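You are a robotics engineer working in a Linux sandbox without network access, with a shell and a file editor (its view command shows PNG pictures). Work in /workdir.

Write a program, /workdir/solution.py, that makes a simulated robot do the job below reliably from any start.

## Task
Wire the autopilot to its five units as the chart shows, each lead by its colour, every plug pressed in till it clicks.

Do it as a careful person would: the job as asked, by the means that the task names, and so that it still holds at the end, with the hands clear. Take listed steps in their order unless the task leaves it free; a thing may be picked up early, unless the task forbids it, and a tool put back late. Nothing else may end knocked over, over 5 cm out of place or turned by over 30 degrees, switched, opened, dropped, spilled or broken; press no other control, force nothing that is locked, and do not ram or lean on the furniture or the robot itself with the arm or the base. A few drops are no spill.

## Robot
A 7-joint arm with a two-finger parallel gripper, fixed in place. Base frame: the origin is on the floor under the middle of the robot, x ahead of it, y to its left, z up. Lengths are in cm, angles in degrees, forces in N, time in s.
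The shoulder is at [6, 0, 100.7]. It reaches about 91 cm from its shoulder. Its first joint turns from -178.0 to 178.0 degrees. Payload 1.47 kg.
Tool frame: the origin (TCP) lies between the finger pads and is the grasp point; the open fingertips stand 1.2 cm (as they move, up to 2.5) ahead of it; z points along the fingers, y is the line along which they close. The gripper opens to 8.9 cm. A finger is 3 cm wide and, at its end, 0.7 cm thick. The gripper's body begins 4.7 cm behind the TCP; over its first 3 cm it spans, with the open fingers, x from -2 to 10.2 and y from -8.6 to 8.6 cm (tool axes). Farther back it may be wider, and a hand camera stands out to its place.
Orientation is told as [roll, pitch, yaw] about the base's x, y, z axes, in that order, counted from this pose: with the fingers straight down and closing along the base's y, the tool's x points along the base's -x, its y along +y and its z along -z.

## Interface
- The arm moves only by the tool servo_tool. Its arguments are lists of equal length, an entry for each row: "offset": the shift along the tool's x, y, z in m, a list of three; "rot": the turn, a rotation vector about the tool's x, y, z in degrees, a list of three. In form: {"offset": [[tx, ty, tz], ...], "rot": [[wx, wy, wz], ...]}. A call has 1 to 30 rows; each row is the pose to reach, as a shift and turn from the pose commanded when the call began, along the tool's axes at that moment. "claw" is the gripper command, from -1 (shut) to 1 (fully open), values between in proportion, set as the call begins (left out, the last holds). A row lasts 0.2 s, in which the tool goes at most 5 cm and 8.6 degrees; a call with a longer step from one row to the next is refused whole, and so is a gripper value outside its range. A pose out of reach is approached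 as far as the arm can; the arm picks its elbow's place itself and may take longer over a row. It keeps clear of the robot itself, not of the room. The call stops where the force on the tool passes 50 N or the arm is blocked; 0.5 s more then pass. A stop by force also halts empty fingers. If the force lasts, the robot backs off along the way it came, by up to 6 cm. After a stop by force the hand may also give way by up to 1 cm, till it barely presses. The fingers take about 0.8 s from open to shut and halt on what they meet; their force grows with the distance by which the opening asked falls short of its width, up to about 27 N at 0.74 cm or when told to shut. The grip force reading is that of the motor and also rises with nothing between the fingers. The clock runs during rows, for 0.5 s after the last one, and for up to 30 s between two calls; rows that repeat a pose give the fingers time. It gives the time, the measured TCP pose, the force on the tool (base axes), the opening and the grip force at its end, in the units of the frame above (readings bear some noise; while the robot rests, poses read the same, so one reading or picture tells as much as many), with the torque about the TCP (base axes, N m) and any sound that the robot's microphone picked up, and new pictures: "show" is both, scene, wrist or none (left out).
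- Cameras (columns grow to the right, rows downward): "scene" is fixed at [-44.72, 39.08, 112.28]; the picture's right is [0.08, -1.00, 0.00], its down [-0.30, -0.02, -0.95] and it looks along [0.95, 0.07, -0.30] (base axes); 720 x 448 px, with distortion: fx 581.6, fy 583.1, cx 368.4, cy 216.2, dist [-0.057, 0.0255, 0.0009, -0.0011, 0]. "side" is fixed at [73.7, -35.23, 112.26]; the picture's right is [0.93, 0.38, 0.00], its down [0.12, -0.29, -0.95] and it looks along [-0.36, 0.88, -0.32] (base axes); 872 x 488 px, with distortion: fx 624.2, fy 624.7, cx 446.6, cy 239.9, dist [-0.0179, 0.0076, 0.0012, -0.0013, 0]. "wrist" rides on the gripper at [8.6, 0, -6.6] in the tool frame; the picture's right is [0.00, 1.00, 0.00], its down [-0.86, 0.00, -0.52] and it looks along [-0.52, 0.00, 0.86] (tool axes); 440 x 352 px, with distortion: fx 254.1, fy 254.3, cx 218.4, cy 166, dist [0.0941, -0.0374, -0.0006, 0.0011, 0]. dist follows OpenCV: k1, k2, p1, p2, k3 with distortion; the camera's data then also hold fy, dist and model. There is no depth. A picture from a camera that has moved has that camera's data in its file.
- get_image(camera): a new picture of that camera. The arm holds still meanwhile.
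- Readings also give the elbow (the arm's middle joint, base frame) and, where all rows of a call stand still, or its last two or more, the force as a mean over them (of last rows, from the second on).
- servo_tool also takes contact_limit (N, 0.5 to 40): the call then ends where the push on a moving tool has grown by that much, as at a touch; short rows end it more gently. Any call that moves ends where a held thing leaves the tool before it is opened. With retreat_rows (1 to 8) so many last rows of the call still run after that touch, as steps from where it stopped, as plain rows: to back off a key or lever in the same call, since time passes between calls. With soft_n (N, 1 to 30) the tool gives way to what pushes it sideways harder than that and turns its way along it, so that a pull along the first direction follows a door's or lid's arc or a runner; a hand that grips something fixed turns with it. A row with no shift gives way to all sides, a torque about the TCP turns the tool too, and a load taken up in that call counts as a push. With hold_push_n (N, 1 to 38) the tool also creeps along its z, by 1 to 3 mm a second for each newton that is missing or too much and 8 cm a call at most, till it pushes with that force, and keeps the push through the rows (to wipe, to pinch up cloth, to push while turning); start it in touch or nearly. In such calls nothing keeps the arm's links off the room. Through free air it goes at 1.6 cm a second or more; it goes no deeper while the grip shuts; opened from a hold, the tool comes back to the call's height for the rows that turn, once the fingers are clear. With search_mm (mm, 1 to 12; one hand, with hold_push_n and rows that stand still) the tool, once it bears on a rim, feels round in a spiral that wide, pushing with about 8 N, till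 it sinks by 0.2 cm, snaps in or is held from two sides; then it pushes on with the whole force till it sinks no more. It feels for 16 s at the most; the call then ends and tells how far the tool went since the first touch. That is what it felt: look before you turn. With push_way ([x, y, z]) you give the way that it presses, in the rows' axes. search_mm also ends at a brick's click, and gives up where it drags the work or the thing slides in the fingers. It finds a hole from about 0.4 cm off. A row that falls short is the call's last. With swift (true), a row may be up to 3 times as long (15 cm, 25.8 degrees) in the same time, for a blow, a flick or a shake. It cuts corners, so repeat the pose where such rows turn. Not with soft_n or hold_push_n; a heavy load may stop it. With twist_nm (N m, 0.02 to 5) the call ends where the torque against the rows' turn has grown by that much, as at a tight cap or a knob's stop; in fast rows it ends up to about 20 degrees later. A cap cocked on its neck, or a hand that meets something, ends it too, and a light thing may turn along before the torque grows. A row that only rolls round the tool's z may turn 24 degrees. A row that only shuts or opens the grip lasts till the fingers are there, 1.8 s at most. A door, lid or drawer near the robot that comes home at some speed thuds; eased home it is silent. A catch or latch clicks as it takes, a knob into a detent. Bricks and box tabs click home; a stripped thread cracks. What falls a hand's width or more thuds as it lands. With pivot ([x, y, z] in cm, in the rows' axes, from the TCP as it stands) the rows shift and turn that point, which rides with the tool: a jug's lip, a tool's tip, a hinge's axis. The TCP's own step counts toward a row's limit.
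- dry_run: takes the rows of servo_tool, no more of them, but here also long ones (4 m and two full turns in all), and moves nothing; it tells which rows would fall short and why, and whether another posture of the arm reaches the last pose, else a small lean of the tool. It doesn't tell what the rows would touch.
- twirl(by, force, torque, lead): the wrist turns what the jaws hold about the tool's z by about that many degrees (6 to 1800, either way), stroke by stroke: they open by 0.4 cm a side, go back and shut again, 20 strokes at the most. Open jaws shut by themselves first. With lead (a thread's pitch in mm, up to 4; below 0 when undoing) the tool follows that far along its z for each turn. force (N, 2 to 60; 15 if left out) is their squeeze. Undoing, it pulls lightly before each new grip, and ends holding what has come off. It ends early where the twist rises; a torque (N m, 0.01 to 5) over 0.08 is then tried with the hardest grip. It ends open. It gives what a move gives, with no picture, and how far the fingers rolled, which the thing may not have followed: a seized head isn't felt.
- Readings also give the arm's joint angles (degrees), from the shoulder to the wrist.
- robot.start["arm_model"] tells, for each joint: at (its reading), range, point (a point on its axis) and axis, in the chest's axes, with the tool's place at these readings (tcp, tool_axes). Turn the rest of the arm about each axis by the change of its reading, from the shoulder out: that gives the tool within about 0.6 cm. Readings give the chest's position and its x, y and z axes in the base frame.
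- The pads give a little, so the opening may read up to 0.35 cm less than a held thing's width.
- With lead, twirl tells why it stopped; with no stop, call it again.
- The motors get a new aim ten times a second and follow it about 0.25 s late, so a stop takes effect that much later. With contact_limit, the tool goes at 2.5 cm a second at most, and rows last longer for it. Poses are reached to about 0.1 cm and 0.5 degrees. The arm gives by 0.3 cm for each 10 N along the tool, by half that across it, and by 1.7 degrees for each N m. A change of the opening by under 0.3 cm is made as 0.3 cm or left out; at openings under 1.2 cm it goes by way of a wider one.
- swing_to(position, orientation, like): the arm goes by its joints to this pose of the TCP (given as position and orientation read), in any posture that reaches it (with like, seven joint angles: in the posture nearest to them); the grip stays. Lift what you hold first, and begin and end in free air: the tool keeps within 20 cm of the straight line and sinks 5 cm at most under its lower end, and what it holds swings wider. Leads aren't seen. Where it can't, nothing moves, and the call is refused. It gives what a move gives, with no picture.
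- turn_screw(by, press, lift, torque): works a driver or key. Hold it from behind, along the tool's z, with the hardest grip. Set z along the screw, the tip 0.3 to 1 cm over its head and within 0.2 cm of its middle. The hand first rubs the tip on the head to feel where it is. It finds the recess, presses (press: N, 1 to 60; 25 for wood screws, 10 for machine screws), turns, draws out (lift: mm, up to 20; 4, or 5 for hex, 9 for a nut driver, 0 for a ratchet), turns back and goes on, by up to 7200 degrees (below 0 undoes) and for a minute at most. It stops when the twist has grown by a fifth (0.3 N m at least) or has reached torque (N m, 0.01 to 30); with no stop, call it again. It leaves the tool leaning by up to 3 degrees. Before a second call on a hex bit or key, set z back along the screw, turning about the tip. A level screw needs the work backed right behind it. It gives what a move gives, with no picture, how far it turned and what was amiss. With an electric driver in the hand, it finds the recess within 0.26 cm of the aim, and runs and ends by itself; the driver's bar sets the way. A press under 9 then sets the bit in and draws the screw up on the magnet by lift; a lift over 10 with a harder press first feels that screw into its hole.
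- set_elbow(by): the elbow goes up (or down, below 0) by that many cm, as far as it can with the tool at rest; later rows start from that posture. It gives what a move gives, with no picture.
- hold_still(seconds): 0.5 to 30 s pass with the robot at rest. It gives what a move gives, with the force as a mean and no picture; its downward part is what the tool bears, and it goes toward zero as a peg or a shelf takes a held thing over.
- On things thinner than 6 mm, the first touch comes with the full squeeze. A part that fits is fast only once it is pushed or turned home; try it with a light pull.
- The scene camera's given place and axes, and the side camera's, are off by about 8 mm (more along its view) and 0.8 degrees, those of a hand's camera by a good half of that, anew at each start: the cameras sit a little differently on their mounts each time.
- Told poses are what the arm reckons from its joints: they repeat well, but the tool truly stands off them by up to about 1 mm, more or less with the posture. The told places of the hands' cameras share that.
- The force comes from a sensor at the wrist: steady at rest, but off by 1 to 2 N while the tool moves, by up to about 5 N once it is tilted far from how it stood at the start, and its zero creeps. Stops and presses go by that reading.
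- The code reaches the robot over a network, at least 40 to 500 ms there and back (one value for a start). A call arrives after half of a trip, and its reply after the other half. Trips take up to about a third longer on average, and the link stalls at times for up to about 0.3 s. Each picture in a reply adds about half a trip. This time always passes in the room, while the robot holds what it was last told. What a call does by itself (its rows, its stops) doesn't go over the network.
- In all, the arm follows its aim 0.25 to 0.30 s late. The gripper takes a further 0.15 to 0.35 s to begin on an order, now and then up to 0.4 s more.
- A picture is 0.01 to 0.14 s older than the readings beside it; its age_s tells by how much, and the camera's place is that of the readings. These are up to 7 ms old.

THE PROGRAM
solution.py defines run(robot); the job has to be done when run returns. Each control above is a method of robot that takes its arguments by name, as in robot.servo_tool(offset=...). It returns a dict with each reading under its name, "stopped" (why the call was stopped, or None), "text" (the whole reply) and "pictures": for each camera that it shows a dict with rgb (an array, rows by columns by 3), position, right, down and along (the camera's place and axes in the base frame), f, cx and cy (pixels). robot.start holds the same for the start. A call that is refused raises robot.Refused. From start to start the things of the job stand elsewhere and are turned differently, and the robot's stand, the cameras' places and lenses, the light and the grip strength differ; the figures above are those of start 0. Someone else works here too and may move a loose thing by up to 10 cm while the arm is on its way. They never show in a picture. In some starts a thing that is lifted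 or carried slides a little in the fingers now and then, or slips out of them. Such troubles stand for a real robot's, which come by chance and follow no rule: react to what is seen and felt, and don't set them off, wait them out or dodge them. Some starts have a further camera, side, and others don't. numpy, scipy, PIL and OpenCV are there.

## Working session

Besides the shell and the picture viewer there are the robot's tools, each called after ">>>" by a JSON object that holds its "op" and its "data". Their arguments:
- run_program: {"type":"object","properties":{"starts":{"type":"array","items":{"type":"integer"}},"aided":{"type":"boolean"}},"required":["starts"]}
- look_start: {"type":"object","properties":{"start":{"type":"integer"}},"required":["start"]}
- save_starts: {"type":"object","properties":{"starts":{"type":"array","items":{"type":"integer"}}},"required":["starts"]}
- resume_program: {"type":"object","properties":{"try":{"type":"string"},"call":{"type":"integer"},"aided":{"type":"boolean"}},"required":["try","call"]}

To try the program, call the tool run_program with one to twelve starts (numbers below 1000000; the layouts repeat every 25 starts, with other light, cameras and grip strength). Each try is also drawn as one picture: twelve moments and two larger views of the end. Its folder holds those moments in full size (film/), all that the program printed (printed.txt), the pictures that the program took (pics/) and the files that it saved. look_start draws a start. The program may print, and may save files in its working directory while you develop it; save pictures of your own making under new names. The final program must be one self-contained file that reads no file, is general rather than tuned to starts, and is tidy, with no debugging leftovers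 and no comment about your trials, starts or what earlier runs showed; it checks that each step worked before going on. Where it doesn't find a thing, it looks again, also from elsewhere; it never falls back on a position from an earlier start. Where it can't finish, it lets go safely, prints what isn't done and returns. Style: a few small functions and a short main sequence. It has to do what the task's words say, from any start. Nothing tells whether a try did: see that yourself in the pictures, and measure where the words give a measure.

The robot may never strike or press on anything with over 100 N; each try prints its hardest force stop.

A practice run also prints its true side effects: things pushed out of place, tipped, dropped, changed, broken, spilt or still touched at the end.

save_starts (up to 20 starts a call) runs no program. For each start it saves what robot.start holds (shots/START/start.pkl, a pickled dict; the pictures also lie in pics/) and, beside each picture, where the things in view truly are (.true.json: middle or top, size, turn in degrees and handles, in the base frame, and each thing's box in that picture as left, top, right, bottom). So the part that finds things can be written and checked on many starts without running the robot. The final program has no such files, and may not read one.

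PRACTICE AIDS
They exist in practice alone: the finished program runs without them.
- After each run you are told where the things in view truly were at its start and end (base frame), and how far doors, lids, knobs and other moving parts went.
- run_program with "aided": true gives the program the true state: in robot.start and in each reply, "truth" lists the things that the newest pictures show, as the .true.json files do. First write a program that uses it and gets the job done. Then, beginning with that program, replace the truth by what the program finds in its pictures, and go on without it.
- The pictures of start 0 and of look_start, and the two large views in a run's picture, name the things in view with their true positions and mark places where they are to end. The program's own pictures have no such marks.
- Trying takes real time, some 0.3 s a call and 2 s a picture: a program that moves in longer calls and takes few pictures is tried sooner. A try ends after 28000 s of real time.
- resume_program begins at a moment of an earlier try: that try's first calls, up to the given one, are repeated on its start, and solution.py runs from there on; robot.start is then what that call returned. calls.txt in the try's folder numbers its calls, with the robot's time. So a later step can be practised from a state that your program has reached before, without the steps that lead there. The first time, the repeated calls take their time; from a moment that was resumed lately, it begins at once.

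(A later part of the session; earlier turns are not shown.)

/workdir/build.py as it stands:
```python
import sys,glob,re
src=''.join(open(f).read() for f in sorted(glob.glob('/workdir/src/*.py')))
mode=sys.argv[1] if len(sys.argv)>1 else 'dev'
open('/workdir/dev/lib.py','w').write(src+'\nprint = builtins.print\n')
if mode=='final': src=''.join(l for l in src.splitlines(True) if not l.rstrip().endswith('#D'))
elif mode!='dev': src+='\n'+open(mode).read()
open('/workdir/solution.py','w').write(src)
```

```bash
cd /workdir && cat src/f_leads.py src/g_plan.py
```

```text
# ---------------------------------------------------------------- the leads

def plug_parts(link, across):
    """The corners of a plug's body, of its strain relief with the start of the cord, and of its pin."""
    def ring(radius, z):
        return [(*(radius * heading(a))[:2], z) for a in range(0, 360, 30)]

    wide, thick = link.body
    if thick:
        body = grid((-.5, .5), (-.5, .5), (0, -1)) * (wide + thick - across, across, BODY)
        pin = grid((-.5, .5), (-.5, .5), (0, 1)) * (*np.roll(link.hole, int(across == wide)) - .08, link.pin)
    else:
        body = np.array(ring(wide / 2, 0) + ring(wide / 2, -BODY))
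        pin = np.array(ring(link.hole[0] / 2 - .03, 0) + ring(link.hole[0] / 2 - .03, link.pin))
    return body, np.array(ring(.37, -BODY) + ring(.25, -BODY - RELIEF) + ring(.18, -BODY - RELIEF - .4)), pin


class Outline:
    """Compares a plug's outline at any pose with the colour that the pictures show round one place."""

    def __init__(self, views, colour, link, middle, across=None):
        self.parts, self.windows = plug_parts(link, across or link.body[0]), []
        for view in views:
            size = view.focal[0] / carry(inv(view.camera), middle)[2]
            steps = np.arange(-int(3 * size), int(3 * size) + 1, 1 + int(size / 14))
            pixels = grid(steps, steps)
            pixels = (pixels[norm(pixels) < 3 * size] + view.pixels(middle)).astype(int)
            pixels = pixels[((pixels >= 0) & (pixels < view.rgb.shape[1::-1])).all(1)]
            pixels = pixels[view.free[pixels[:, 1], pixels[:, 0]] > 0]
            if len(pixels) > .35 * len(steps) ** 2:
                self.windows.append((view, np.float32(pixels), view.mask(colour)[pixels[:, 1], pixels[:, 0]], size))

    def distances(self, plug):
        """For each picture, how far each pixel lies outside the plug's outline, in cm."""
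        for view, pixels, _, size in self.windows:
            nearest = []
            for part in self.parts:
                corners = cv2.convexHull(np.float32(view.pixels(carry(plug, part))))[:, 0]
                normals = unit((np.roll(corners, -1, 0) - corners)[:, ::-1] * np.float32((1, -1)))
                nearest.append((normals @ pixels.T - (normals * corners).sum(1)[:, None]).max(0))
            outside = np.minimum(*nearest[:2])
            pin_in_front = (view.camera[:3, 3] - plug[:3, 3]) @ plug[:3, 2] > 0
            yield (np.maximum(outside, -nearest[2]) if pin_in_front else outside) / size

    def errors(self, plug, blur=.07):
        return np.concatenate([np.clip(.5 - outside / (3 * blur), 0, 1) - window[2]
                               for outside, window in zip(self.distances(plug), self.windows)])

    def match(self, plug, strictness=1):
        """Near 1 where the colour fills the outline and, as strictly as asked, keeps inside it."""
        def share(values):
            return values.sum() / max(len(values), 1)

        return np.mean([share(colour[outside < -.08]) - strictness * share(colour[abs(outside - .25) < .13])
                        for outside, (_, _, colour, _) in zip(self.distances(plug), self.windows)])

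    def fit(self, plug, stiffness, blurs=(.2, .07)):
        """The best pose near this one. stiffness: how firmly each of its shifts and turns is held."""
        def moved(v):
            return plug @ pose(v[:3] - UP * BODY / 2) @ turn(*v[3:] * 30) @ pose(UP * BODY / 2)

        v = np.zeros(6)
        for blur in blurs:
            v = least_squares(lambda u: np.r_[self.errors(moved(u - 1), blur), (u - 1) * stiffness], v + 1,
                              diff_step=.01, max_nfev=10, xtol=2e-3, ftol=1e-4).x - 1
        return moved(v)


def carve(world, views, colour, centre):
    """The points round the centre that show this colour in every picture, and how strongly."""
    def agreed(points, spread):
        seen = np.array([view.read(np.where(telling, cv2.dilate(view.mask(colour), np.ones((spread,) * 2)), np.nan),
                                   points, np.nan) for view, telling in zip(views, tellings)])
        return np.where(np.isfinite(seen).sum(0) >= 3, np.nan_to_num(seen, nan=1).min(0), 0)

    paper = carry(world.chart, grid((-.52, .52), [0], (0, 1.02)) * (CHART_WIDTH, 0, CHART_HEIGHT))
    tellings = [view.free & view.beside([paper] * (colour == 'white')) for view in views]
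    cells = carry(pose((*centre[:2], world.board[2, 3])), grid(*[np.arange(-REGION, REGION)] * 2, np.arange(19)) + .5)
    cells = cells[agreed(cells, 15) > .4]
    points = (cells[:, None] + grid(*[(-.375, -.125, .125, .375)] * 3)).reshape(-1, 3)
    points = points[agreed(points, 3) > .4]
    points = points[world.gap(points) > np.where(world.height(points) > 7, .8, .2)]
    return points, agreed(points, 1)


def settled(world, outline, link, plug):
    """The plug laid exactly level, flat or on edge, if the pictures show it nearly so."""
    along, middle = unit(plug[:3, 2] * (1, 1, 0)), carry(plug, -UP * BODY / 2)
    above = world.height(middle) - world.ground(middle)
    if abs(plug[2, 2]) > .16 or abs(above - .75) > .45:
        return plug
    flat = aimed(middle + along * BODY / 2 + (.6 - above) * UP, along, UP)
    if not link.body[1]:
        level = outline.fit(flat, LEVEL, [.07])
        return level if outline.match(level) > outline.match(plug) - .1 else plug
    poses = [outline.fit(flat, LEVEL, [.07]),
             outline.fit(raised(flat, .25) @ turn(z=90), LEVEL[[1, 0, 2, 4, 3, 5]], [.07]), plug]
    return poses[np.argmax([outline.match(p) for p in poses] + np.array([.04, .04, 0]))]


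def best_fit(world, outline, link, middle):
    """The plug's pose round a place, tried from several beginnings and the other way round."""
    def misfit(plug):
        sunk = -world.room(carry(plug, np.vstack(outline.parts))).min()
        return norm(outline.errors(plug)) * (1 + excess(sunk - .15))

    starts = [min((pose(middle) @ turn(z=yaw) @ turn(y=dip) @ aimed((1.1, 0, 0), (1, 0, 0), UP)
                   for yaw in range(0, 360, 20)), key=lambda plug: norm(outline.errors(plug, .2))) for dip in (0, 35, 75)]
    starts.append(starts[0] @ pose(-2.2 * UP) @ turn(x=180))
    rolls = (0, 60, 120) if link.body[1] else (0,)
    return min((outline.fit(start @ turn(z=roll), .3) for start in starts for roll in rolls), key=misfit)


def find_plugs(world, views, link, points, strength):
    """The poses of the lead's loose plugs, fitted to the thick places of its cloud."""
    if len(points) < 50:
        return []
    tree, plugs = cKDTree(points), []
    bulk = np.array([strength[near].sum() for near in tree.query_ball_point(points, .8)])
    bulk[world.height(points) > 7] = 0
    for seated in world.seated:
        bulk[norm(points - world.socket(*seated) - 1.3 * UP) < 1.9] = 0
    for _ in range(6):
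        if bulk.max() < 55 or len(plugs) == 2 - len(world.seats(link)):
            break
        near = tree.query_ball_point(points[bulk.argmax()], 1.3)
        middle = np.average(points[near], 0, bulk[near] ** 2)
        bulk[norm(points - middle) < 1.7] = 0
        outline = Outline(views, world.colour[link], link, middle)
        if len(outline.windows) < 3:
            continue
        plug = best_fit(world, outline, link, middle)
        FITS.append((link, 0, outline.match(plug), plug))  #D
        if outline.match(plug) > .62 and all(norm(plug[:3, 3] - other[:3, 3]) > 1 for other in plugs):
            plugs.append(settled(world, outline, link, plug))
            bulk[norm(points - carry(plug, -UP * 1.6)) < 2] = 0
    return plugs
FITS = []  #D


def cord_of(points, plugs):
    """The part of a cloud that hangs together with these plugs, with their true shape in place of their blur."""
    if not plugs or not len(points):
        return points
    bodies = carry(np.array(plugs), grid((-.3, .3), (-.5, 0, .5), np.arange(-BODY, .1, .2))).reshape(-1, 3)
    points = np.vstack([bodies, points])
    cells = np.int32(points - points.min(0))
    filled = np.zeros(cells.max(0) + 1, bool)
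    filled[tuple(cells.T)] = True
    labels = ndimage.label(filled, np.ones((3, 3, 3)))[0][tuple(cells.T)]
    keep = np.isin(labels, labels[:len(bodies)]) & (cKDTree(bodies).query(points)[0] > 1.5)
    return np.vstack([bodies, points[keep]])


def edge_strength(view, link, plug):
    """How sharply the picture changes across the outline of a plug's body at this pose."""
    corners = cv2.convexHull(np.float32(view.pixels(carry(plug, plug_parts(link, link.body[0])[0]))))[:, 0]
    sides = np.roll(corners, -1, 0) - corners
    places, normals = corners + np.linspace(.05, .95, 10)[:, None, None] * sides, unit(sides[:, ::-1] * (1, -1))
    inner, outer = (cv2.remap(view.rgb, np.float32(places + step * normals), None, cv2.INTER_LINEAR) / 255
                    for step in (-.9, .9))
    return np.average(np.sqrt(norm(inner - outer) / (norm(inner + outer) + .12)).mean(0), weights=norm(sides))


def check_seats(world, views):
    """Takes back each seated plug whose socket the pictures show open, or that they show lifted."""
    lifts = np.arange(-.3, 1.3, .1)
    for link, end in list(world.seated):
        home, socket = world.home(link, end), world.board @ pose(link.sockets[end])
        clear = [view for view in views if view.read(view.free, carry(home, [0 * UP, -4 * UP])).min() > .99]
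        if len(clear) < 3:
            continue
        holes = sum(find_hole(view, socket, link.hole, .3) is not None for view in clear)
        edges = [np.mean([edge_strength(view, link, raised(home, lift)) for view in clear]) for lift in lifts]
        lift, there = lifts[np.argmax(edges)], max(edges) > .23
        SEEN.append(f'{world.colour[link][0]}{end} {holes}/{lift:.1f}/{max(edges):.2f}')  #D
        if (lift > .35 if there else holes > 0):
            print('  UNSEATED', SEEN[-1])  #D
            world.seated.remove((link, end))
            world.expected[link], world.standing[link] = home[:3, 3], [raised(home, lift + .1)] * int(there)
SEEN = []  #D


def renew(world, views, centre):
    """Replaces what is known of the leads round a place by what these pictures show."""
    def unseen(points):
        inside = abs(points - centre)[:, :2].max(1) < REGION - 1
        return ~inside | (np.sum([view.read(view.free, points) > .9 for view in views], 0) < 3)

    check_seats(world, views)
    for link in LINKS:
        points, strength = carve(world, views, world.colour[link], centre)
        found = find_plugs(world, views, link, points, strength)
        kept = [plug for plug in world.loose[link] if unseen(carry(plug, [3 * UP, -5 * UP])).any()
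                and all(norm(plug[:3, 3] - other[:3, 3]) > 1.5 for other in found)]
        world.loose[link] = (found + kept)[:2 - len(world.seats(link))]
        points = np.vstack([world.leads[link][unseen(world.leads[link])], points])
        world.leads[link] = cord_of(points, world.loose[link] + world.seats(link))


def survey(arm, world, centre):
    """Looks at a place from four sides and renews what is known of the leads there."""
    views, first = [], arm.random.uniform(-25, 25) + world.front
    centre = np.array([*centre[:2], world.board[2, 3] + 2])
    for side in (0, 90, 180, 270, 45, 315, 135, 225):
        for slant in (30, 16) if len(views) < 4 else ():
            view = arm.look_at(world, centre, first + side, slant, 33)
            if view:
                views.append(view)
                break
    if len(views) >= 3:
        SEEN.clear(); LOG[-1]['centre'] = centre; LOG[-1]['n'] = len(views); LOG[-1]['before'] = snap(world)  #D
        renew(world, views, centre)
        if TAG[0] == 'done': print('   seats', *sorted(SEEN))  #D
    return views


# ---------------------------------------------------------------- choosing grips and ways

# plug: its pose as it lies; held: its pose in the tool's frame once gripped, y along the closing line;
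# across: its size between the pads; bend: the side, along that y, to which its cord curves.
Grip = namedtuple('Grip', 'cost plug tool held opening across bend')
# The slopes at which a plug is gripped for plugging, by the camera's side: that of its cord, or of its pin.
SLOPES = {-1: (14, 19, 23, 28, 35, 43), 1: (55, 50, 60, 45)}


def fouling(cords, tool, width):
    """About how many cm of cord lie where the fingers go, and how many in the bulk of the hand."""
    local = carry(inv(tool), cords)
    local = local[norm(local - (0, 0, -5)) < 14]
    balls = hand_balls(width)
    balls = balls[balls[:, 3] > 0]
    fingers = (abs(local - (0, 0, .3)) < (1.6, width / 2 + .9, 2.3)).all(1)
    return np.array([fingers.sum(), (norm(local[:, None] - balls[:, :3]) < balls[:, 3]).any(1).sum()]) / 45


def plug_in_hand(slope, camera_side, depth):
    """A plug's pose in the tool's frame. slope: the fingers' angle off its normal, toward its pin;
    depth: how far the pads' lowest corner reaches past its axis. The pads end just behind its face."""
    cos, sin = np.cos(np.radians(slope)), np.sin(np.radians(slope))
    tool = aimed((0, 0, 0), (-cos, 0, sin), camera_side * np.array([sin, 0, cos]))
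    corners = carry(tool, [(-1.5, 0, TIP), (1.5, 0, TIP)])
    tool[:3, 3] = -depth - corners[:, 0].min(), 0, -FACE_CLEAR - corners[:, 2].max()
    return inv(tool)


def contact(slope, depth):
    """How much of the plug's length the pads bear on."""
    corner, tan = FACE_CLEAR + 3 * np.cos(np.radians(slope)), np.tan(np.radians(abs(slope) + .1))
    return min(corner + depth * tan, 2.3) - max(corner - depth / tan, FACE_CLEAR)


def grip_frames(link, plug):
    """The ways to set the closing line across a plug: the plug's frame turned so, and its size between the pads."""
    wide, thick = link.body
    if thick:
        frames = [(plug @ turn(z=roll), thick if roll % 180 else wide) for roll in range(0, 360, 90)]
    else:
        frames = [(aimed(plug[:3, 3], plug[:3, 2], UP + (1e-6, 0, 0)) @ turn(z=roll), wide) for roll in range(0, 360, 20)]
    return frames if plug[2, 2] < STANDING else [max(frames, key=lambda f: f[0][2, 0])]


def squared(tool, plug):
    """A plug's pose in the tool's frame once the jaws have centred and squared it."""
    local = inv(tool) @ plug
    x, _, z, middle = (local @ pose(-UP * BODY / 2))[:3].T * (1, 0, 1)
    return aimed(middle + unit(z) * BODY / 2, z, x)


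def grips(world, link, plug, loosely=False):
    """The grips on a plug that the hand has room for. loosely: also those that are only fit to move it."""
    own = carry(inv(plug), world.leads[link])
    cords = np.vstack([world.cords(link), world.leads[link][(norm(own[:, :2]) > 1.4) | (abs(own[:, 2] + 3) > 4.5)]])
    shapes = [(slope, side, 0, 0) for side in SLOPES for slope in SLOPES[side]]
    if loosely:
        shapes = list(product((-40, -20, 0, 20, 40), (1, -1), (0, -18, 18, -33, 33), (0, -16, 16)))
    depths = np.arange(1.3, -.2 if loosely else .42, -.04)
    for (slope, camera_side, skew, roll), (frame, across) in product(shapes, grip_frames(link, plug)):
        level = frame if plug[2, 2] < STANDING else aimed(plug[:3, 3], plug[:3, 2], UP)
        slanted = level @ pose(-UP * BODY / 2) @ turn(x=skew) @ turn(z=roll) @ pose(UP * BODY / 2)
        tools = slanted @ [pose((-depth, 0, 0)) for depth in depths] @ inv(plug_in_hand(slope, camera_side, 0))
        bend, found = np.clip(carry(inv(level), world.leads[link])[:, 1].mean(), -1, 1), []
        for spare in (1.4, .7):
            opening = np.hypot(*link.body) + spare + abs(skew) / 25
            fits = np.flatnonzero(world.hand_room(tools, opening) > .04)
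            if not len(fits) or world.hand_room(tools[fits[0]] @ pose((0, 0, -APPROACH)), opening)[0] < 0:
                continue
            tool, depth = tools[fits[0]], depths[fits[0]]
            cost = (fouling(cords, tool, opening) @ (6, .5) + 1.4 - spare + (abs(skew) + abs(roll)) / 10
                    + 6 * excess(1.3 - contact(slope, max(depth, .3))) + excess(5 * (.55 - depth))
                    + sum(8 * excess(1 - norm(carry(old, -8 * UP) - carry(tool, -8 * UP)) / 5) for old in world.failed))
            found.append(Grip(cost, frame, tool, squared(tool, level), opening, across, bend))
        if found:
            grip = min(found, key=lambda grip: grip.cost)
            if (cost := grip.cost + world.ease(grip.tool)) < 50:
                yield grip._replace(cost=cost)


def seatings(world, link, end, held, across):
    """The tool's poses with the held plug home in its socket, each with its cost, the best first."""
    leans = range(-120, 121, 15) if not link.body[1] else (0, 180) if across == link.body[0] else (90, 270)
    cords, found = world.cords(link), []
    for lean in leans:
        tool = world.home(link, end, lean) @ inv(held)
        way = np.array([tool, tool @ pose((0, 0, -APPROACH)), raised(tool, 6)])
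        if world.hand_room(way, across + RELEASE).min() > 0:
            cost = world.ease(tool) + fouling(cords, tool, across + RELEASE) @ (2, .6) + excess(abs(lean) / 90)
            found.append((cost, tool))
    return sorted((seat for seat in found if seat[0] < 30), key=lambda seat: seat[0])


def usual_holds(world, link, end):
    """For each side of the camera, the first hold with which the hand has room at this socket."""
    holds = [[plug_in_hand(slope, side, .5) for slope in SLOPES[side]] for side in SLOPES]
    return [next((held for held in some if seatings(world, link, end, held, link.body[0])), some[0]) for some in holds]


def resting_places(world, link, end, plugs, costs):
    """Of some poses on the table, those where a plug can be gripped well for this socket, each with its cost,
    the best first. Those over a case are laid on its top."""
    around = carry(np.array(plugs), grid([0], (-3, 0, 3), (2, -1, -3.5)))
    ground = world.ground(around)
    around[..., 2] += ground
    local = carry(inv(world.board), around)
    cords = world.cords(link)
    cords = cKDTree(np.vstack([cords[world.height(cords) < 8], SHOULDER]))
    among_cases = (abs(local[..., 0]).min(1) < 17) * np.where(ground.max(1) > 1, 5, 12)
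    costs = (np.array(costs) + excess(2.6 - cords.query(around)[0].min(1)) + among_cases
             + excess(3.5 - world.gap(around + 3 * UP).min(1)) + 40 * np.ptp(ground, axis=1)
             + 9 * excess(-6 - local[..., 1].min(1)) + excess(abs(local[..., 0]).max(1) - 35))
    holds, found = usual_holds(world, link, end), []
    for index in np.argsort(costs)[:100]:
        plug = raised(plugs[index], ground[index].max())
        tools = plug @ inv(holds)
        ease = [world.ease(tool) for tool in tools] + 30 * excess(-world.hand_room(tools, 3.5))
        found.append((costs[index] + min(ease.min() + 2, ease.mean()), plug))
    return sorted((place for place in found if place[0] < 40), key=lambda place: place[0])


def places_round(world, link, end):
    """Where the loose plug may lie, pointing away, while the other is in this socket."""
    socket = world.socket(link, end)
    socket[2] = world.board[2, 3] + .6
    ways = [(heading(world.front + angle), far) for angle in range(0, 360, 10) for far in (9, 13, 16, 19)]
    return resting_places(world, link, 1 - end, [aimed(socket + far * way, way, UP) for way, far in ways],
                          [((far - 15.5) / 4) ** 2 for _, far in ways])


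def places_near(world, link, plug):
    """Where a plug that is hard to reach may be laid instead."""
    yaw = np.degrees(np.arctan2(plug[1, 2], plug[0, 2]))
    middle = np.array([*plug[:2, 3], world.board[2, 3] + .6])
    moves = grid(*[np.arange(-21, 22, 3)] * 2, (-80, -55, -30, 0, 30, 55, 80))
    plugs = [aimed(middle + (x, y, 0), heading(yaw + twist), UP) for x, y, twist in moves]
    far = [excess(norm((p[:3, 3] - 17 * p[:3, 2] - SHOULDER)[:2]) - 56) for p in plugs]
    return resting_places(world, link, 0, plugs, norm(moves * (.15, .15, .03)) + .3 * np.array(far))


def bringing(grip, tool, place):
    """The pose, turned as this one, that has the held plug at a place."""
    return pose(place - (tool @ grip.held)[:3, 3]) @ tool


def ways_by_landing(world, link, grip, seat, places):
    """The stops for a lead's first plug, each with its cost: the lead is hung over a place, the other plug is
    set down there, and the lead is drawn on to the socket. It lands best on the side to which its cord curves."""
    plug = seat @ grip.held
    side = grip.bend * plug[:3, 1]
    for (cost, place), tool in product(places, (seat, aimed((0, 0, 0), -UP, np.cross(UP, seat[:3, 1])))):
        if fouling(carry(place, grid((0, 1.4), (-2, 0, 2), (0, -2, -4))), seat, grip.across + RELEASE).any():
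            continue
        steep = -(tool @ grip.held)[2, 2]
        landing = place[:3, 3] + DRAG * (place[:3, 3] - plug[:3, 3]) * (1, 1, 0)
        hanging = 1.8 * side - 3.3 * (1 + np.sqrt(abs(1 - steep ** 2))) * plug[:3, 0] - (29.4 - 8.6 * steep) * UP
        touch = bringing(grip, tool, landing - hanging)
        lifted = between(raised(grip.tool, 10), raised(touch, 3))
        lifted = lifted[len(lifted) // 2]
        lifted[2, 3] = touch[2, 3] + 2
        cost += 4 * excess(.3 - side @ place[:3, 2]) + snagging(world, link, np.linspace(landing, plug[:3, 3] + 8 * UP, 20))
        yield cost, [raised(grip.tool, 10), lifted, raised(touch, 3), raised(touch, -1.5), raised(seat, 6)], place[:3, 3]


def snagging(world, link, points):
    """How much of the other leads is near these points, which the lead's cord will sweep."""
    cords = world.cords(link)
    return (cKDTree(points).query(cords[world.height(cords) > 2.5])[0] < 1.2).sum() / 45


def ways_on_tether(world, link, end, grip, seat):
    """The stops for a lead's second plug, round the seated one in front, behind or above, each with its cost."""
    anchor, plug = world.socket(link, 1 - end) + (BODY + RELIEF) * UP, seat @ grip.held
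    middle = ((grip.tool @ grip.held)[:3, 3] + plug[:3, 3]) / 2
    for aside, height, cost in ((8, 13, 0), (-6, 14, 2), (0, 17, 3)):
        via = middle + aside * heading(world.front) + (height - world.height(middle)) * UP
        stops = [raised(grip.tool, height / 2), bringing(grip, seat, via), raised(seat, height - 6)]
        tails = carry(np.array(through([grip.tool] + stops)) @ grip.held, [-UP * (BODY + RELIEF)])[:, 0]
        yield cost + snagging(world, link, np.linspace(tails, anchor, 16).reshape(-1, 3)), stops, None


def winding(world, link, grip, tools):
    """How much a way strains a lead that is seated at one end: by going far, or by turning the hand into its cord."""
    if not world.seats(link):
        return 0
    plugs = np.array([grip.tool] + tools) @ grip.held
    away = carry(plugs, [-UP * (BODY + RELIEF)])[:, 0] - carry(world.seats(link)[0], -UP * (BODY + RELIEF))
    ahead = plugs[:, :3, 0] + plugs[:, :3, 2]
    angle = np.degrees(np.unwrap(np.angle((ahead @ (1, 1j, 0)) / (away @ (1, 1j, 0)))))
    if angle[0] * np.sign(grip.bend) > 130:
        angle -= 360 * np.sign(grip.bend)
    length = norm(away) + abs(angle) / 50
    WIND[:] = abs(angle).max().round(), angle[[0, -1]].round(), length.max().round()  #D
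    return (excess((abs(angle).max() - max(abs(angle[0]), 110)) / 13)
            + 3 * excess(length.max() - max(length[0] + 1, TETHER)))
WIND = []  #D


def best_run(world, link, plan, start):
    """The postures that take the hand through a plan, and their cost; None if there is no clear way."""
    grip, runs = plan.grip, []
    for long_way in (False, True):
        cost = winding(world, link, grip, through([grip.tool] + plan.stops, long_way)) + long_way
        tools = through((approach(grip) if start is None else []) + [grip.tool] + plan.stops, long_way)
        if cost < 40 and world.hand_room(np.array(tools), grip.across).min() > -.15:
            run = postures_along(world, tools, start)
            if run:
                runs.append((run[0], cost + run[1] / 3))
        if runs and runs[0][1] < 4:
            break
    return min(runs, key=lambda run: run[1], default=None)


def approach(grip):
    """The stops from high over a plug down to its grip."""
    ready = grip.tool @ pose((0, 0, -APPROACH))
    inward = unit(SHOULDER - ready[:3, 3]) * (1, 1, 0) * np.clip(norm(SHOULDER - ready[:3, 3]) - 68, 0, 6)
    return [pose(11 * UP + inward) @ ready @ pose((0, 0, -3)), ready]


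# stops: the way on from the grip; rest: where a loose plug will then lie; run: the postures on the way.
Plan = namedtuple('Plan', 'cost grip stops rest run')


def best_plan(world, link, options, start):
    """The best of the most promising plans for which the arm has a way.
    start: the arm's posture if it holds the plug already."""
    plans = []
    for plan in sorted((option for option in options if option.cost < 100), key=lambda option: option.cost)[:60]:
        if len(plans) >= 5 and (len(plans) == 12 or min(other.cost for other in plans) < plan.cost + 8):
            break
        if run := best_run(world, link, plan, start):
            plans.append(plan._replace(cost=plan.cost + run[1], run=run[0]))
    return min(plans, key=lambda plan: plan.cost, default=None)


def best_grips(world, link, loosely=False):
    return sorted((grip for plug in world.loose[link] for grip in grips(world, link, plug, loosely)),
                  key=lambda grip: grip.cost)


def plan_plugging(world, link, candidates, start=None):
    """The best way to bring a plug over the lead's next socket with one of these grips."""
    end, options = world.open_end(link), []
    places = [] if world.seats(link) else places_round(world, link, end)[:8:2]
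    for grip in candidates:
        for seat_cost, seat in seatings(world, link, end, grip.held, grip.across)[:3]:
            ways = ways_on_tether(world, link, end, grip, seat) if world.seats(link) else \
                ways_by_landing(world, link, grip, seat, places)
            options += [Plan(grip.cost + seat_cost + cost, grip, stops + [raised(seat, HOVER + link.pin)], rest, None)
                        for cost, stops, rest in ways]
    return best_plan(world, link, options, start)


def way_to_rest(world, grip, place):
    """The stops that lay the held plug down at a place."""
    tools = np.array([raised(place @ inv(grip.held), lift) for lift in np.arange(.05, 3, .1)])
    ends = grip.tool, tools[np.argmax(world.hand_room(tools, grip.opening) > .08)]
    height = world.ground(np.linspace(ends[0][:3, 3], ends[1][:3, 3], 20)).max() + 6
    return [raised(tool, max(height - world.height(tool[:3, 3]), 2)) for tool in ends] + [ends[1]]


def plan_moving(world, link, candidates, start=None):
    """The best way to lay a plug where it is easier to grip, with one of these grips."""
    options, places = [], {}
    for grip in candidates:
        key = grip.plug.tobytes()
        if key not in places:
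            places[key] = places_round(world, link, 1 - world.open_end(link)) if world.seats(link) else \
                places_near(world, link, grip.plug)
        for cost, place in places[key][:15]:
            stops = way_to_rest(world, grip, place)
            cost += grip.cost + world.ease(stops[-1]) + 50 * (world.hand_room(np.array(stops), grip.opening).min() < 0)
            options.append(Plan(cost, grip, stops, place[:3, 3], None))
    return best_plan(world, link, options, start)
```

```bash
cd /workdir && cat src/h_act.py
```

```text
# ---------------------------------------------------------------- handling the plugs

def holding(arm):
    """Whether the jaws' opening is that of a plug."""
    return arm.grip is not None and .95 < arm.width < 2.2


def aim_again(arm, world, link, grip):
    """Looks at the plug from close by and returns the grip, set right unless the lead's own cord blurs the view."""
    TAG[0] = 'ready'  #D
    outline = Outline([arm.look()], world.colour[link], link, carry(grip.plug, -UP * BODY / 2), grip.across)
    if outline.windows:
        plug = outline.fit(grip.plug, LEVEL)
        print('   ready', round(outline.match(plug), 2), round(outline.match(grip.plug, 0), 2), (inv(grip.plug) @ plug)[:3, 3], off(plug, link, world))  #D
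        if outline.match(plug) > .8 and norm(plug[:3, 3] - grip.plug[:3, 3]) < 1:
            return grip._replace(plug=plug, tool=plug @ inv(grip.plug) @ grip.tool)
        if outline.match(grip.plug, strictness=0) > .7:
            return grip
    raise Trouble('the plug is not where it was seen')


def close_on(arm, world, link, grip, sizes):
    """Shuts the jaws on a plug till they hold it by one of these sizes, if any are named.
    A flat plug may jam by its edges or roll the wrong way: then the jaws come again, shifted or rolled."""
    level = grip.plug if grip.plug[2, 2] < STANDING else aimed(grip.plug[:3, 3], grip.plug[:3, 2], UP)
    middle, least = carry(level, -UP * BODY / 2), 0
    for shift, roll in ((0, 0), (.8, 0), (-.8, 0), (0, 18), (0, -18), (0, 0)):
        tool = raised(level @ pose((0, shift, 0)) @ turn(z=roll) @ inv(level) @ grip.tool, abs(roll) / 30)
        if arm.grip:
            if world.hand_room(tool, grip.opening)[0] < 0:
                continue
            arm.jaws(grip.opening)
            arm.slide(tool, contact_limit=8)
        arm.jaws(0)
        across = next((size for size in link.body if abs(arm.width - size) < .15), arm.width)
        if link.body[1] and across < 2.2:
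            least = max(least, .95 if across > 1.8 else (sum(link.body) - across) / 2)
        plug = raised(level, np.clip(least + world.ground(middle) - world.height(middle), 0, .4))
        arm.grip = grip._replace(tool=arm.aim, held=squared(arm.tool, plug), across=across)
        if not sizes or across in sizes or not holding(arm) or grip.plug[2, 2] < STANDING:
            return
        print('   jammed', arm.width)  #D


def take(arm, world, link, plan, sizes):
    """Comes down on a plug, looks once more and grips it."""
    grip = plan.grip
    arm.travel(world, plan.run[0])
    arm.jaws(grip.opening)
    arm.follow(plan.run[1:len(through(approach(grip)))])
    if grip.plug[2, 2] > STANDING:
        grip = aim_again(arm, world, link, grip)
    arm.slide(grip.tool @ pose((0, 0, 1 - APPROACH)))
    arm.slide(grip.tool, contact_limit=6)
    if norm(arm.tool[:3, 3] - grip.tool[:3, 3]) > .5:
        TAG[0] = 'blocked'; arm.look(); print('   blocked', (inv(grip.tool) @ arm.tool)[:3, 3], arm.reply['wrist_force'], str(arm.reply['stopped'])[:60])  #D
        raise Trouble('something is in the way of the fingers')
    close_on(arm, world, link, grip, sizes)
    TAG[0] = 'grip'; arm.look()  #D
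    print('   grip', arm.width, (inv(grip.tool) @ arm.tool)[:3, 3], off(arm.tool @ arm.grip.held, link, world))  #D
    if not holding(arm):
        raise Trouble('the grip missed the plug')


def carry_out(arm, world, link, plan):
    """Carries the held plug along the plan's way; at its top the hanging lead may come to rest."""
    if world.seats(link): winding(world, link, plan.grip, list(forward(plan.run)[0])); print('   wind', *WIND)  #D
    world.leads[link] = np.zeros((0, 3))
    if plan.rest is not None:
        world.expected[link] = plan.rest
    top = len(plan.run) - forward(plan.run[::-1])[0][:, 2, 3].round(1).argmax()
    arm.follow(plan.run[:top])
    arm.wait(4)
    arm.follow(plan.run[top:])


def rise(arm, world):
    """Takes the empty hand up over the cords; where one has caught on it, dips and goes round."""
    for attempt in range(8):
        short = 22 - world.height(carry(arm.aim, TIP * UP))
        if short < 2:
            break
        back = -arm.aim[:3, 2] * (1, 1, 0) * short / 2
        ways = [pose(UP * short + back * share) @ arm.aim for share in (1, .4, 0, -.5)]
        runs = [postures_along(world, between(arm.aim, tool), arm.joints) for tool in ways]
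        costs = [(run[1] if run else 200) + 3 * index + 500 * (world.hand_room(tool, arm.width)[0] < 1)
                 for index, (run, tool) in enumerate(zip(runs, ways))]
        if not arm.slide(ways[np.argmin(costs)], contact_limit=5):
            print('   rise stopped', short.round(), world.height(carry(arm.aim, TIP * UP)).round(), str(arm.reply['stopped'])[:70])  #D
            aside = arm.aim @ pose(((0, 4, -2), (0, -6, -2), (-4, 0, -2), (4, 2, -2))[attempt % 4])
            if world.hand_room(raised(aside, -2), arm.width)[0] > 1:
                arm.slide(raised(arm.aim, -2), contact_limit=5)
                arm.slide(raised(aside, -2), contact_limit=5)
    if arm.width < WIDE - .5:
        arm.jaws(WIDE)


def let_go(arm, world):
    """Opens the jaws a little and draws the hand back and up."""
    if world.height(carry(arm.aim, TIP * UP)) < 18:
        arm.jaws(min(max(arm.width, 1.2) + RELEASE, 4))
        arm.slide(arm.aim @ pose((0, 0, -APPROACH)), contact_limit=6)
    arm.grip = None
    rise(arm, world)


def bear_down(arm, depth, limit):
    """Lowers the hand, yielding sideways, till it pushes with this force; tells whether a click was heard."""
    rows = [raised(arm.aim, -drop) for drop in np.linspace(0, depth, 17)[1:]]
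    reply = arm.servo(rows, soft_n=2, contact_limit=limit)
    return 'snap' in str(reply.get('heard'))


def feel_for_hole(arm, link, over):
    """Touches down beside the socket to feel its top, then round its middle till the pin sinks in.
    Lifting between the touches keeps the plug from turning in the fingers. Returns whether it clicked already."""
    rings = [radius * heading(angle) for radius, step in ((0, 360), (.17, 60), (.34, 30), (.51, 20))
             for angle in range(0, 360, step)]
    heights = []
    for shift in [-.7 * unit(over[:3, 2] * (1, 1, 0))] + rings:
        if heights:
            arm.slide(raised(arm.aim, .5))
        arm.settle(pose(shift + UP * (heights[0] + .25 - over[2, 3] if heights else 0)) @ over)
        clicked = bear_down(arm, 1.6 if heights else HOVER + .7, 8)
        heights.append(arm.tool[2, 3])
        if not holding(arm) or abs(heights[0] - over[2, 3] + HOVER) > .65:
            print('   felt', np.array(heights) - over[2, 3] + HOVER)  #D
            raise Trouble('the plug has shifted in the fingers')
        if clicked or heights[-1] < np.median(heights[:-1] or heights) - .18:
            print('   felt', len(heights), np.array(heights)[[0, -1]] - over[2, 3] + HOVER, (arm.tool[:3, 3] - over[:3, 3])[:2], clicked)  #D
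            return clicked
    print('   felt', np.array(heights) - over[2, 3] + HOVER)  #D
    raise Trouble('the pin did not find the hole')


def press_home(arm, world, link, end):
    """Lowers the held plug into its socket and presses till it clicks; else lifts it out again."""
    over = aimed(world.socket(link, end) + (link.pin + HOVER) * UP, -UP, (arm.aim @ arm.grip.held)[:3, 0]) @ inv(arm.grip.held)
    arm.slide(over)
    TAG[0] = 'hover'; arm.look()  #D
    print('   hover', arm.width, off(arm.tool @ arm.grip.held, link, world))  #D
    try:
        clicked = feel_for_hole(arm, link, over)
        for force in (22, 25, 27, 29):
            if not clicked:
                clicked = bear_down(arm, 1.8, force)
                print('   press', force, clicked, arm.tool[:3, 3] - over[:3, 3] + (link.pin + HOVER) * UP, arm.reply['wrist_force'], str(arm.reply['stopped'])[:17])  #D
                clicked |= arm.ease_off()
        if not clicked:
            TAG[0] = 'failed'; arm.look(); print('   failed', off(arm.tool @ arm.grip.held, link, world))  #D
            raise Trouble('the plug did not click')
    except Trouble:
        arm.slide(raised(arm.aim, over[2, 3] - arm.aim[2, 3]))
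        raise


def locate(arm, world, link):
    """Looks for the lead's loose plugs: where they should be, where its cord shows, then all over the table."""
    everywhere = carry(world.board, [(-30, 4, 0), (30, 4, 0), (0, 6, 0), (-32, 18, 0), (32, 18, 0)])
    for place in (world.expected.get(link), None, *everywhere):
        if world.loose[link]:
            return
        if place is None:
            low = world.leads[link][world.height(world.leads[link]) < 4]
            place = np.median(low, 0) if len(low) > 100 else None
        if place is not None:
            TAG[0] = 'locate'  #D
            survey(arm, world, place)
    if not world.loose[link]:
        raise Trouble('no loose plug was found')


def choose(world, link, may_move):
    """The plan for the lead's next socket, or one that moves a plug that cannot be gripped well, and which it is."""
    plugging = plan_plugging(world, link, best_grips(world, link))
    limit = np.inf if plugging is None else (plugging.cost - 20) * (may_move and plugging.cost > 40)
    moving = plan_moving(world, link, best_grips(world, link, True)[:10]) if limit else None
    print(world.colour[link], world.open_end(link), 'plan', desc(world, plugging), 'move', desc(world, moving), 't', DBG[1].reply['clock'], 'n', len(LOG)); LOG[-1]['state'] = snap(world)  #D
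    return (moving, False) if moving and moving.cost < limit else (plugging, True)


def plug_in(arm, world, link, may_move):
    """One try at the lead's next socket."""
    world.loose[link] = world.standing.pop(link, None) or world.loose[link]
    locate(arm, world, link)
    end, world.expected[link] = world.open_end(link), world.loose[link][0][:3, 3]
    plan, plugging = choose(world, link, may_move)
    if plan is None:
        raise OutOfReach('the plug is out of reach')
    world.expected[link] = plan.grip.plug[:3, 3]
    world.failed.append(plan.grip.tool)
    sizes = [size for size in link.body if plugging and size and seatings(world, link, end, plan.grip.held, size)]
    take(arm, world, link, plan, sizes)
    plan = plan_plugging(world, link, [arm.grip], arm.joints) if arm.grip.across in sizes else None
    if plugging: print('   then', desc(world, plan))  #D
    if plan:
        carry_out(arm, world, link, plan)
        press_home(arm, world, link, end)
        world.seated.add((link, end))
        world.failed.clear()
        let_go(arm, world)


def put_down(arm, world, link):
    """Lays the held plug where it is easy to grip again."""
    grip = arm.grip._replace(tool=arm.aim)
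    plan = plan_moving(world, link, [grip], arm.joints)
    print('   put', desc(world, plan))  #D
    if plan:
        carry_out(arm, world, link, plan)


def unplug(world, link):
    """Takes the lead's seated plug as the one to grip next, so that the lead gets laid out anew."""
    print('  UNPLUG')  #D
    world.standing[link] = world.seats(link)
    world.seated -= {(link, 0), (link, 1)}


def connect(arm, world, link):
    """Plugs in both ends of a lead, the unit's first, and looks whether they hold."""
    stuck = 0
    for attempt in range(12):
        try:
            plug_in(arm, world, link, attempt % 3 < 2)
        except (Trouble, arm.robot.Refused) as trouble:
            print('  TROUBLE', str(trouble)[:100], 't', arm.reply['clock'])  #D
            stuck += isinstance(trouble, OutOfReach)
        if holding(arm):
            with suppress(Trouble, arm.robot.Refused):
                put_down(arm, world, link)
        let_go(arm, world)
        world.loose[link] = []
        if stuck == 2 and world.seats(link):
            unplug(world, link)
            stuck = 0
        if world.open_end(link) is None:
            TAG[0] = 'done'  #D
            survey(arm, world, (world.socket(link, 0) + world.socket(link, 1)) / 2)
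        if world.open_end(link) is None or stuck > 2:
            return


def wire_all(arm, world):
    """Works through the leads, then again through any that are not home.
    The back row goes first, from its middle out, as the hand leans over the front row."""
    for _ in range(3):
        tried = []
        while waiting := [link for link in world.unfinished() if link not in tried]:
            tried.append(min(waiting, key=lambda link: abs(link.sockets[1][0]) - link.sockets[1][1]))
            connect(arm, world, tried[-1])
        TAG[0] = 'done'  #D
        survey(arm, world, world.board[:3, 3])
        if not world.unfinished():
            return


def run(robot):
    arm, world = Arm(robot), None
    try:
        world = find_board(arm)
        DBG.extend([world, arm])  #D
        read_chart(arm, world)
        TAG[0] = 'first'  #D
        for x in (28, -28):
            survey(arm, world, carry(world.board, (x, 4, 0)))
        wire_all(arm, world)
    except (Trouble, robot.Refused) as trouble:
        print('Stopped early:', trouble)
        if world:
            with suppress(Trouble, robot.Refused):
                let_go(arm, world)
    finally:  #D
        if world: pickle.dump(dict(log=LOG, board=world.board, chart=world.chart, fix=arm.mount_fix, tint=arm.tint), open('log.pkl', 'wb'))  #D
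    missing = [link.name for link in (world.unfinished() if world else LINKS)]
    print('Not wired: ' + ', '.join(missing) if missing else 'All five leads are wired.')
    print('t', arm.reply['clock'])  #D
DBG = []  #D
def snap(w): return dict(seated=[(LINKS.index(l), e) for l, e in w.seated], leads=[np.float32(w.leads[l]) for l in LINKS], loose=[list(w.loose[l]) for l in LINKS])  #D
def desc(w, p):  #D
    if not p: return 'none'  #D
    g = p.grip; loc = lambda x: carry(inv(w.board), x).round().astype(int)[:2]  #D
    return f"c{p.cost:.0f} g{g.cost:.0f} a{np.degrees(np.arcsin(g.held[2,2])):.0f}{'B' if g.held[0,2]>0 else 'A'} b{g.bend:.0f} w{g.across} at{loc(g.plug[:3,3])} y{np.degrees(np.arctan2(*(inv(w.board)@g.plug)[1::-1,2])):.0f} dip{-np.degrees(np.arcsin(g.plug[2,2])):.0f} roll{np.degrees(np.arcsin(g.plug[2,1])):.0f}" + (f" rest{loc(p.rest)} y{np.degrees(np.arctan2(*(inv(w.board)@p.stops[-1]@g.held)[1::-1,2])):.0f}" if p.rest is not None else '')  #D
def off(plug, link, w):  #D
    T = [t for t in LOG[-1]['truth'] or [] if t['name'] == w.colour[link] + ' plug']  #D
    if not T: return ''  #D
    m = carry(plug, -UP * (BODY - link.pin) / 2); t = min(T, key=lambda t: norm(m - t['centre']))  #D
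    return f"true{plug[:3,:3].T @ (t['centre'] - m)} tilt {t['tilt']} vs {np.degrees(np.arccos(-plug[2,2])):.0f}"  #D
```

```bash
cd /workdir && python3 build.py && cat sm.sh dbg.sh && nproc
```

```text
#!/bin/bash
for d in /workdir/runs/$1_start*; do echo "== $(basename $d) $(tail -2 $d/dbg.txt | tr '\n' ' ') plans $(grep -c ' plan ' $d/dbg.txt)"; awk '/ plan /{p=substr($1,1,1) $2} /TROUBLE|HEARD|UNSEATED|jammed|rise stopped|refused|Traceback|Error|Stopped/{k=($1=="TROUBLE")? $3" "$4" "$5" "$6 : ($1=="HEARD"||$1=="UNSEATED")? $1" "$2 : $1; c[p":"k]++} END{for(k in c) print k" x"c[k]}' $d/dbg.txt | sort | tr '\n' ';'; echo; done
#!/bin/bash
d=$(ls -d /workdir/runs/* | tail -1); sed -e 's/  */ /g' -e 's/None //g' -e 's/ vs [0-9]*//' $d/dbg.txt | cut -c1-${1:-110}
2
```

>>> {"op": "run_program", "data": {"starts": [213,218,219,223], "aided": true}}

```text
start 213: the program crashed; ended at 1264 s after 632 calls; force stops 0; side effects: none; picture: runs/041_start213/film.png
truly, at the start (base frame, cm): red lead middle [8.0, 38.8, 73.3]; red plug middle [14.2, 32.2, 73.6], turned -123.0 degrees; red plug middle [16.6, 35.9, 73.6], turned -123.0 degrees; blue lead middle [16.3, 45.4, 73.3]; blue plug middle [22.1, 38.5, 73.6], turned -126.0 degrees; blue plug middle [24.6, 42.1, 73.6], turned -126.0 degrees; yellow lead middle [21.1, 54.3, 73.3]; yellow plug middle [26.4, 46.8, 73.6], turned -130.0 degrees; yellow plug middle [29.3, 50.2, 73.6], turned -130.0 degrees; green lead middle [67.4, -1.3, 73.3]; green plug middle [58.8, 2.0, 73.6], turned 56.0 degrees; green plug middle [61.3, 5.6, 73.6], turned 56.0 degrees; white lead middle [57.8, -5.6, 73.3]; white plug middle [50.2, -0.3, 73.6], turned 42.0 degrees; white plug middle [53.5, 2.6, 73.6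], turned 42.0 degrees; wiring chart middle [56.3, 37.2, 87.5], turned -51.0 degrees
truly, at the end (base frame, cm): red lead middle [20.4, 31.3, 76.5]; red plug middle [20.5, 43.4, 73.6], turned 169.0 degrees; red plug middle [25.5, 28.4, 77.0], turned 51.0 degrees; blue lead middle [37.4, 30.6, 80.6]; blue plug middle [37.1, 24.7, 77.0], turned 135.0 degrees; blue plug middle [31.2, 34.0, 76.7], turned 135.0 degrees; yellow lead middle [41.6, 27.8, 80.0]; yellow plug middle [44.5, 26.1, 76.9], turned 135.0 degrees; yellow plug middle [40.1, 21.7, 76.8], turned -45.0 degrees; green lead middle [48.8, 18.7, 81.5]; green plug middle [43.0, 18.7, 76.8], turned -130.0 degrees; green plug middle [52.4, 12.8, 76.8], turned -176.0 degrees; white lead middle [57.8, -5.6, 73.3]; white plug middle [50.2, -0.3, 73.6], turned 42.0 degrees; white plug middle [53.5, 2.6, 73.6], turned 42.0 degrees; wiring chart middle [56.3, 37.2, 87.5], turned -51.0 degrees
solution.py:960: RuntimeWarning: Mean of empty slice.
  bend, found = np.clip(carry(inv(level), world.leads[link])[:, 1].mean(), -1, 1), []
  ret = ret.dtype.type(ret / rcount)
Traceback (most recent call last):
  File "solution.py", line 1440, in run
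    wire_all(arm, world)
    ~~~~~~~~^^^^^^^^^^^^
  File "solution.py", line 1424, in wire_all
    connect(arm, world, tried[-1])
    ~~~~~~~^^^^^^^^^^^^^^^^^^^^^^^
  File "solution.py", line 1398, in connect
    plug_in(arm, world, link, attempt % 3 < 2)
    ~~~~~~~^^^^^^^^^^^^^^^^^^^^^^^^^^^^^^^^^^^
  File "solution.py", line 1360, in plug_in
    plan, plugging = choose(world, link, may_move)
                     ~~~~~~^^^^^^^^^^^^^^^^^^^^^^^
  File "solution.py", line 1348, in choose
    plugging = plan_plugging(world, link, best_grips(world, link))
  File "solution.py", line 1147, in plan_plugging
    for cost, stops, rest in ways]
                             ^^^^
  File "solution.py", line 1054, in ways_by_landing
    lifted = between(raised(grip.tool, 10), raised(touch, 3))
  File "solution.py", line 225, in between
    steps = int(max(norm(shift) / 2.5, np.hypot(np.degrees(norm(lean1 - lean0)), twist) / 7.5)) + 1
            ~~~^^^^^^^^^^^^^^^^^^^^^^^^^^^^^^^^^^^^^^^^^^^^^^^^^^^^^^^^^^^^^^^^^^^^^^^^^^^^^^^^
ValueError: cannot convert float NaN to integer

start 218: the program ran to its end; ended at 4420 s after 2222 calls; force stops 2, the hardest at 50 N; side effects: none; picture: runs/041_start218/film.png
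truly, at the start (base frame, cm): red lead middle [14.8, 50.5, 73.3]; red plug middle [21.3, 44.3, 73.6], turned -120.0 degrees; red plug middle [23.5, 48.1, 73.6], turned -120.0 degrees; blue lead middle [24.3, 52.1, 73.3]; blue plug middle [29.6, 44.8, 73.6], turned -130.0 degrees; blue plug middle [32.4, 48.2, 73.6], turned -130.0 degrees; yellow lead middle [35.0, 64.6, 73.3]; yellow plug middle [35.4, 55.4, 73.6], turned -164.0 degrees; yellow plug middle [39.6, 56.6, 73.6], turned -164.0 degrees; green lead middle [73.8, 8.8, 73.3]; green plug middle [66.8, 14.7, 73.6], turned 36.0 degrees; green plug middle [70.4, 17.3, 73.6], turned 36.0 degrees; white lead middle [68.5, -3.9, 73.3]; white plug middle [62.8, 3.3, 73.6], turned 25.0 degrees; white plug middle [66.8, 5.1, 73.6], turned 25.0 degrees
truly, at the end (base frame, cm): red lead middle [39.2, 31.2, 79.5]; red plug middle [40.9, 28.5, 77.0], turned 157.0 degrees; red plug middle [32.6, 35.4, 76.8], turned 39.0 degrees; blue lead middle [41.2, 37.7, 80.7]; blue plug middle [44.2, 31.7, 77.1], turned 133.0 degrees; blue plug middle [38.3, 41.1, 76.6], turned -45.0 degrees; yellow lead middle [48.6, 34.4, 83.8]; yellow plug middle [47.2, 28.8, 76.9], turned 135.0 degrees; yellow plug middle [51.5, 33.2, 76.9], turned 135.0 degrees; green lead middle [56.2, 25.7, 81.4]; green plug middle [50.1, 25.8, 76.8], turned -127.0 degrees; green plug middle [59.5, 19.9, 76.8], turned -161.0 degrees; white lead middle [52.4, 20.9, 80.7]; white plug middle [46.9, 22.6, 76.8], turned -171.0 degrees; white plug middle [53.8, 14.2, 76.4], turned -179.0 degrees; wiring chart middle [64.9, 45.0, 87.5], turned -52.0 degrees

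start 219: the program ran to its end; ended at 1655 s after 917 calls; force stops 0; side effects: none; picture: runs/041_start219/film.png
truly, at the start (base frame, cm): red lead middle [18.3, 54.1, 73.3]; red plug middle [23.7, 46.8, 73.6], turned -130.0 degrees; red plug middle [26.5, 50.2, 73.6], turned -130.0 degrees; blue lead middle [28.6, 55.9, 73.3]; blue plug middle [33.4, 48.3, 73.6], turned -133.0 degrees; blue plug middle [36.5, 51.5, 73.6], turned -133.0 degrees; yellow lead middle [38.3, 62.2, 73.3]; yellow plug middle [45.8, 56.8, 73.6], turned -112.0 degrees; yellow plug middle [47.4, 60.8, 73.6], turned -112.0 degrees; green lead middle [82.0, 14.1, 73.3]; green plug middle [72.8, 14.3, 73.6], turned 75.0 degrees; green plug middle [73.9, 18.5, 73.6], turned 75.0 degrees; white lead middle [76.1, 3.0, 73.3]; white plug middle [67.3, 5.6, 73.6], turned 60.0 degrees; white plug middle [69.5, 9.4, 73.6], turned 60.0 degrees
truly, at the end (base frame, cm): red lead middle [43.0, 37.2, 81.1]; red plug middle [44.5, 32.0, 77.1], turned 172.0 degrees; red plug middle [36.1, 39.0, 76.8], turned 84.0 degrees; blue lead middle [46.2, 41.5, 78.9]; blue plug middle [47.7, 35.3, 77.0], turned -45.0 degrees; blue plug middle [41.8, 44.6, 76.7], turned 136.0 degrees; yellow lead middle [55.7, 35.5, 84.2]; yellow plug middle [55.1, 36.6, 77.0], turned 135.0 degrees; yellow plug middle [50.7, 32.3, 76.9], turned 135.0 degrees; green lead middle [58.0, 27.3, 84.7]; green plug middle [63.0, 23.4, 76.8], turned -173.0 degrees; green plug middle [53.7, 29.3, 76.8], turned -129.0 degrees; white lead middle [56.1, 23.3, 81.4]; white plug middle [57.3, 17.8, 76.4], turned 148.0 degrees; white plug middle [50.4, 26.1, 76.8], turned -39.0 degrees; wiring chart middle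 [73.7, 42.6, 87.5], turned -51.0 degrees

start 223: the program ran to its end; ended at 4076 s after 2344 calls; force stops 1, the hardest at 50 N; side effects: none; picture: runs/041_start223/film.png
truly, at the start (base frame, cm): red lead middle [15.2, 34.8, 73.3]; red plug middle [21.0, 27.9, 73.6], turned -126.0 degrees; red plug middle [23.6, 31.4, 73.6], turned -126.0 degrees; blue lead middle [17.6, 44.1, 73.3]; blue plug middle [23.3, 37.2, 73.6], turned -126.0 degrees; blue plug middle [25.9, 40.7, 73.6], turned -126.0 degrees; yellow lead middle [39.8, 51.3, 73.3]; yellow plug middle [39.2, 42.2, 73.6], turned -170.0 degrees; yellow plug middle [43.5, 42.9, 73.6], turned -170.0 degrees; green lead middle [71.1, -1.2, 73.3]; green plug middle [61.9, -0.1, 73.6], turned 70.0 degrees; green plug middle [63.5, 4.0, 73.6], turned 70.0 degrees; white lead middle [64.4, -12.7, 73.3]; white plug middle [56.6, -7.9, 73.6], turned 45.0 degrees; white plug middle [59.7, -4.8, 73.6], turned 45.0 degrees; wiring chart middle [64.8, 26.3, 87.5], turned -39.0 degrees
truly, at the end (base frame, cm): red lead middle [34.9, 21.2, 82.1]; red plug middle [29.1, 24.8, 76.9], turned -175.0 degrees; red plug middle [37.4, 17.9, 77.0], turned 86.0 degrees; blue lead middle [35.1, 22.9, 77.9]; blue plug middle [40.7, 21.2, 77.1], turned -44.0 degrees; blue plug middle [34.7, 30.5, 76.7], turned -46.0 degrees; yellow lead middle [49.9, 20.7, 82.6]; yellow plug middle [48.0, 22.5, 76.9], turned 135.0 degrees; yellow plug middle [43.6, 18.2, 76.9], turned 135.0 degrees; green lead middle [50.1, 14.0, 79.6]; green plug middle [55.9, 9.3, 76.8], turned 149.0 degrees; green plug middle [46.6, 15.2, 76.8], turned 7.0 degrees; white lead middle [49.5, 10.4, 81.2]; white plug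 middle [50.3, 3.6, 76.4], turned 134.0 degrees; white plug middle [43.4, 12.0, 76.8], turned 97.0 degrees; wiring chart middle [64.8, 26.3, 87.5], turned -39.0 degrees
solution.py:1461: RuntimeWarning: invalid value encountered in arccos
  return f"true{plug[:3,:3].T @ (t['centre'] - m)} tilt {t['tilt']} vs {np.degrees(np.arccos(-plug[2,2])):.0f}"  #D
```

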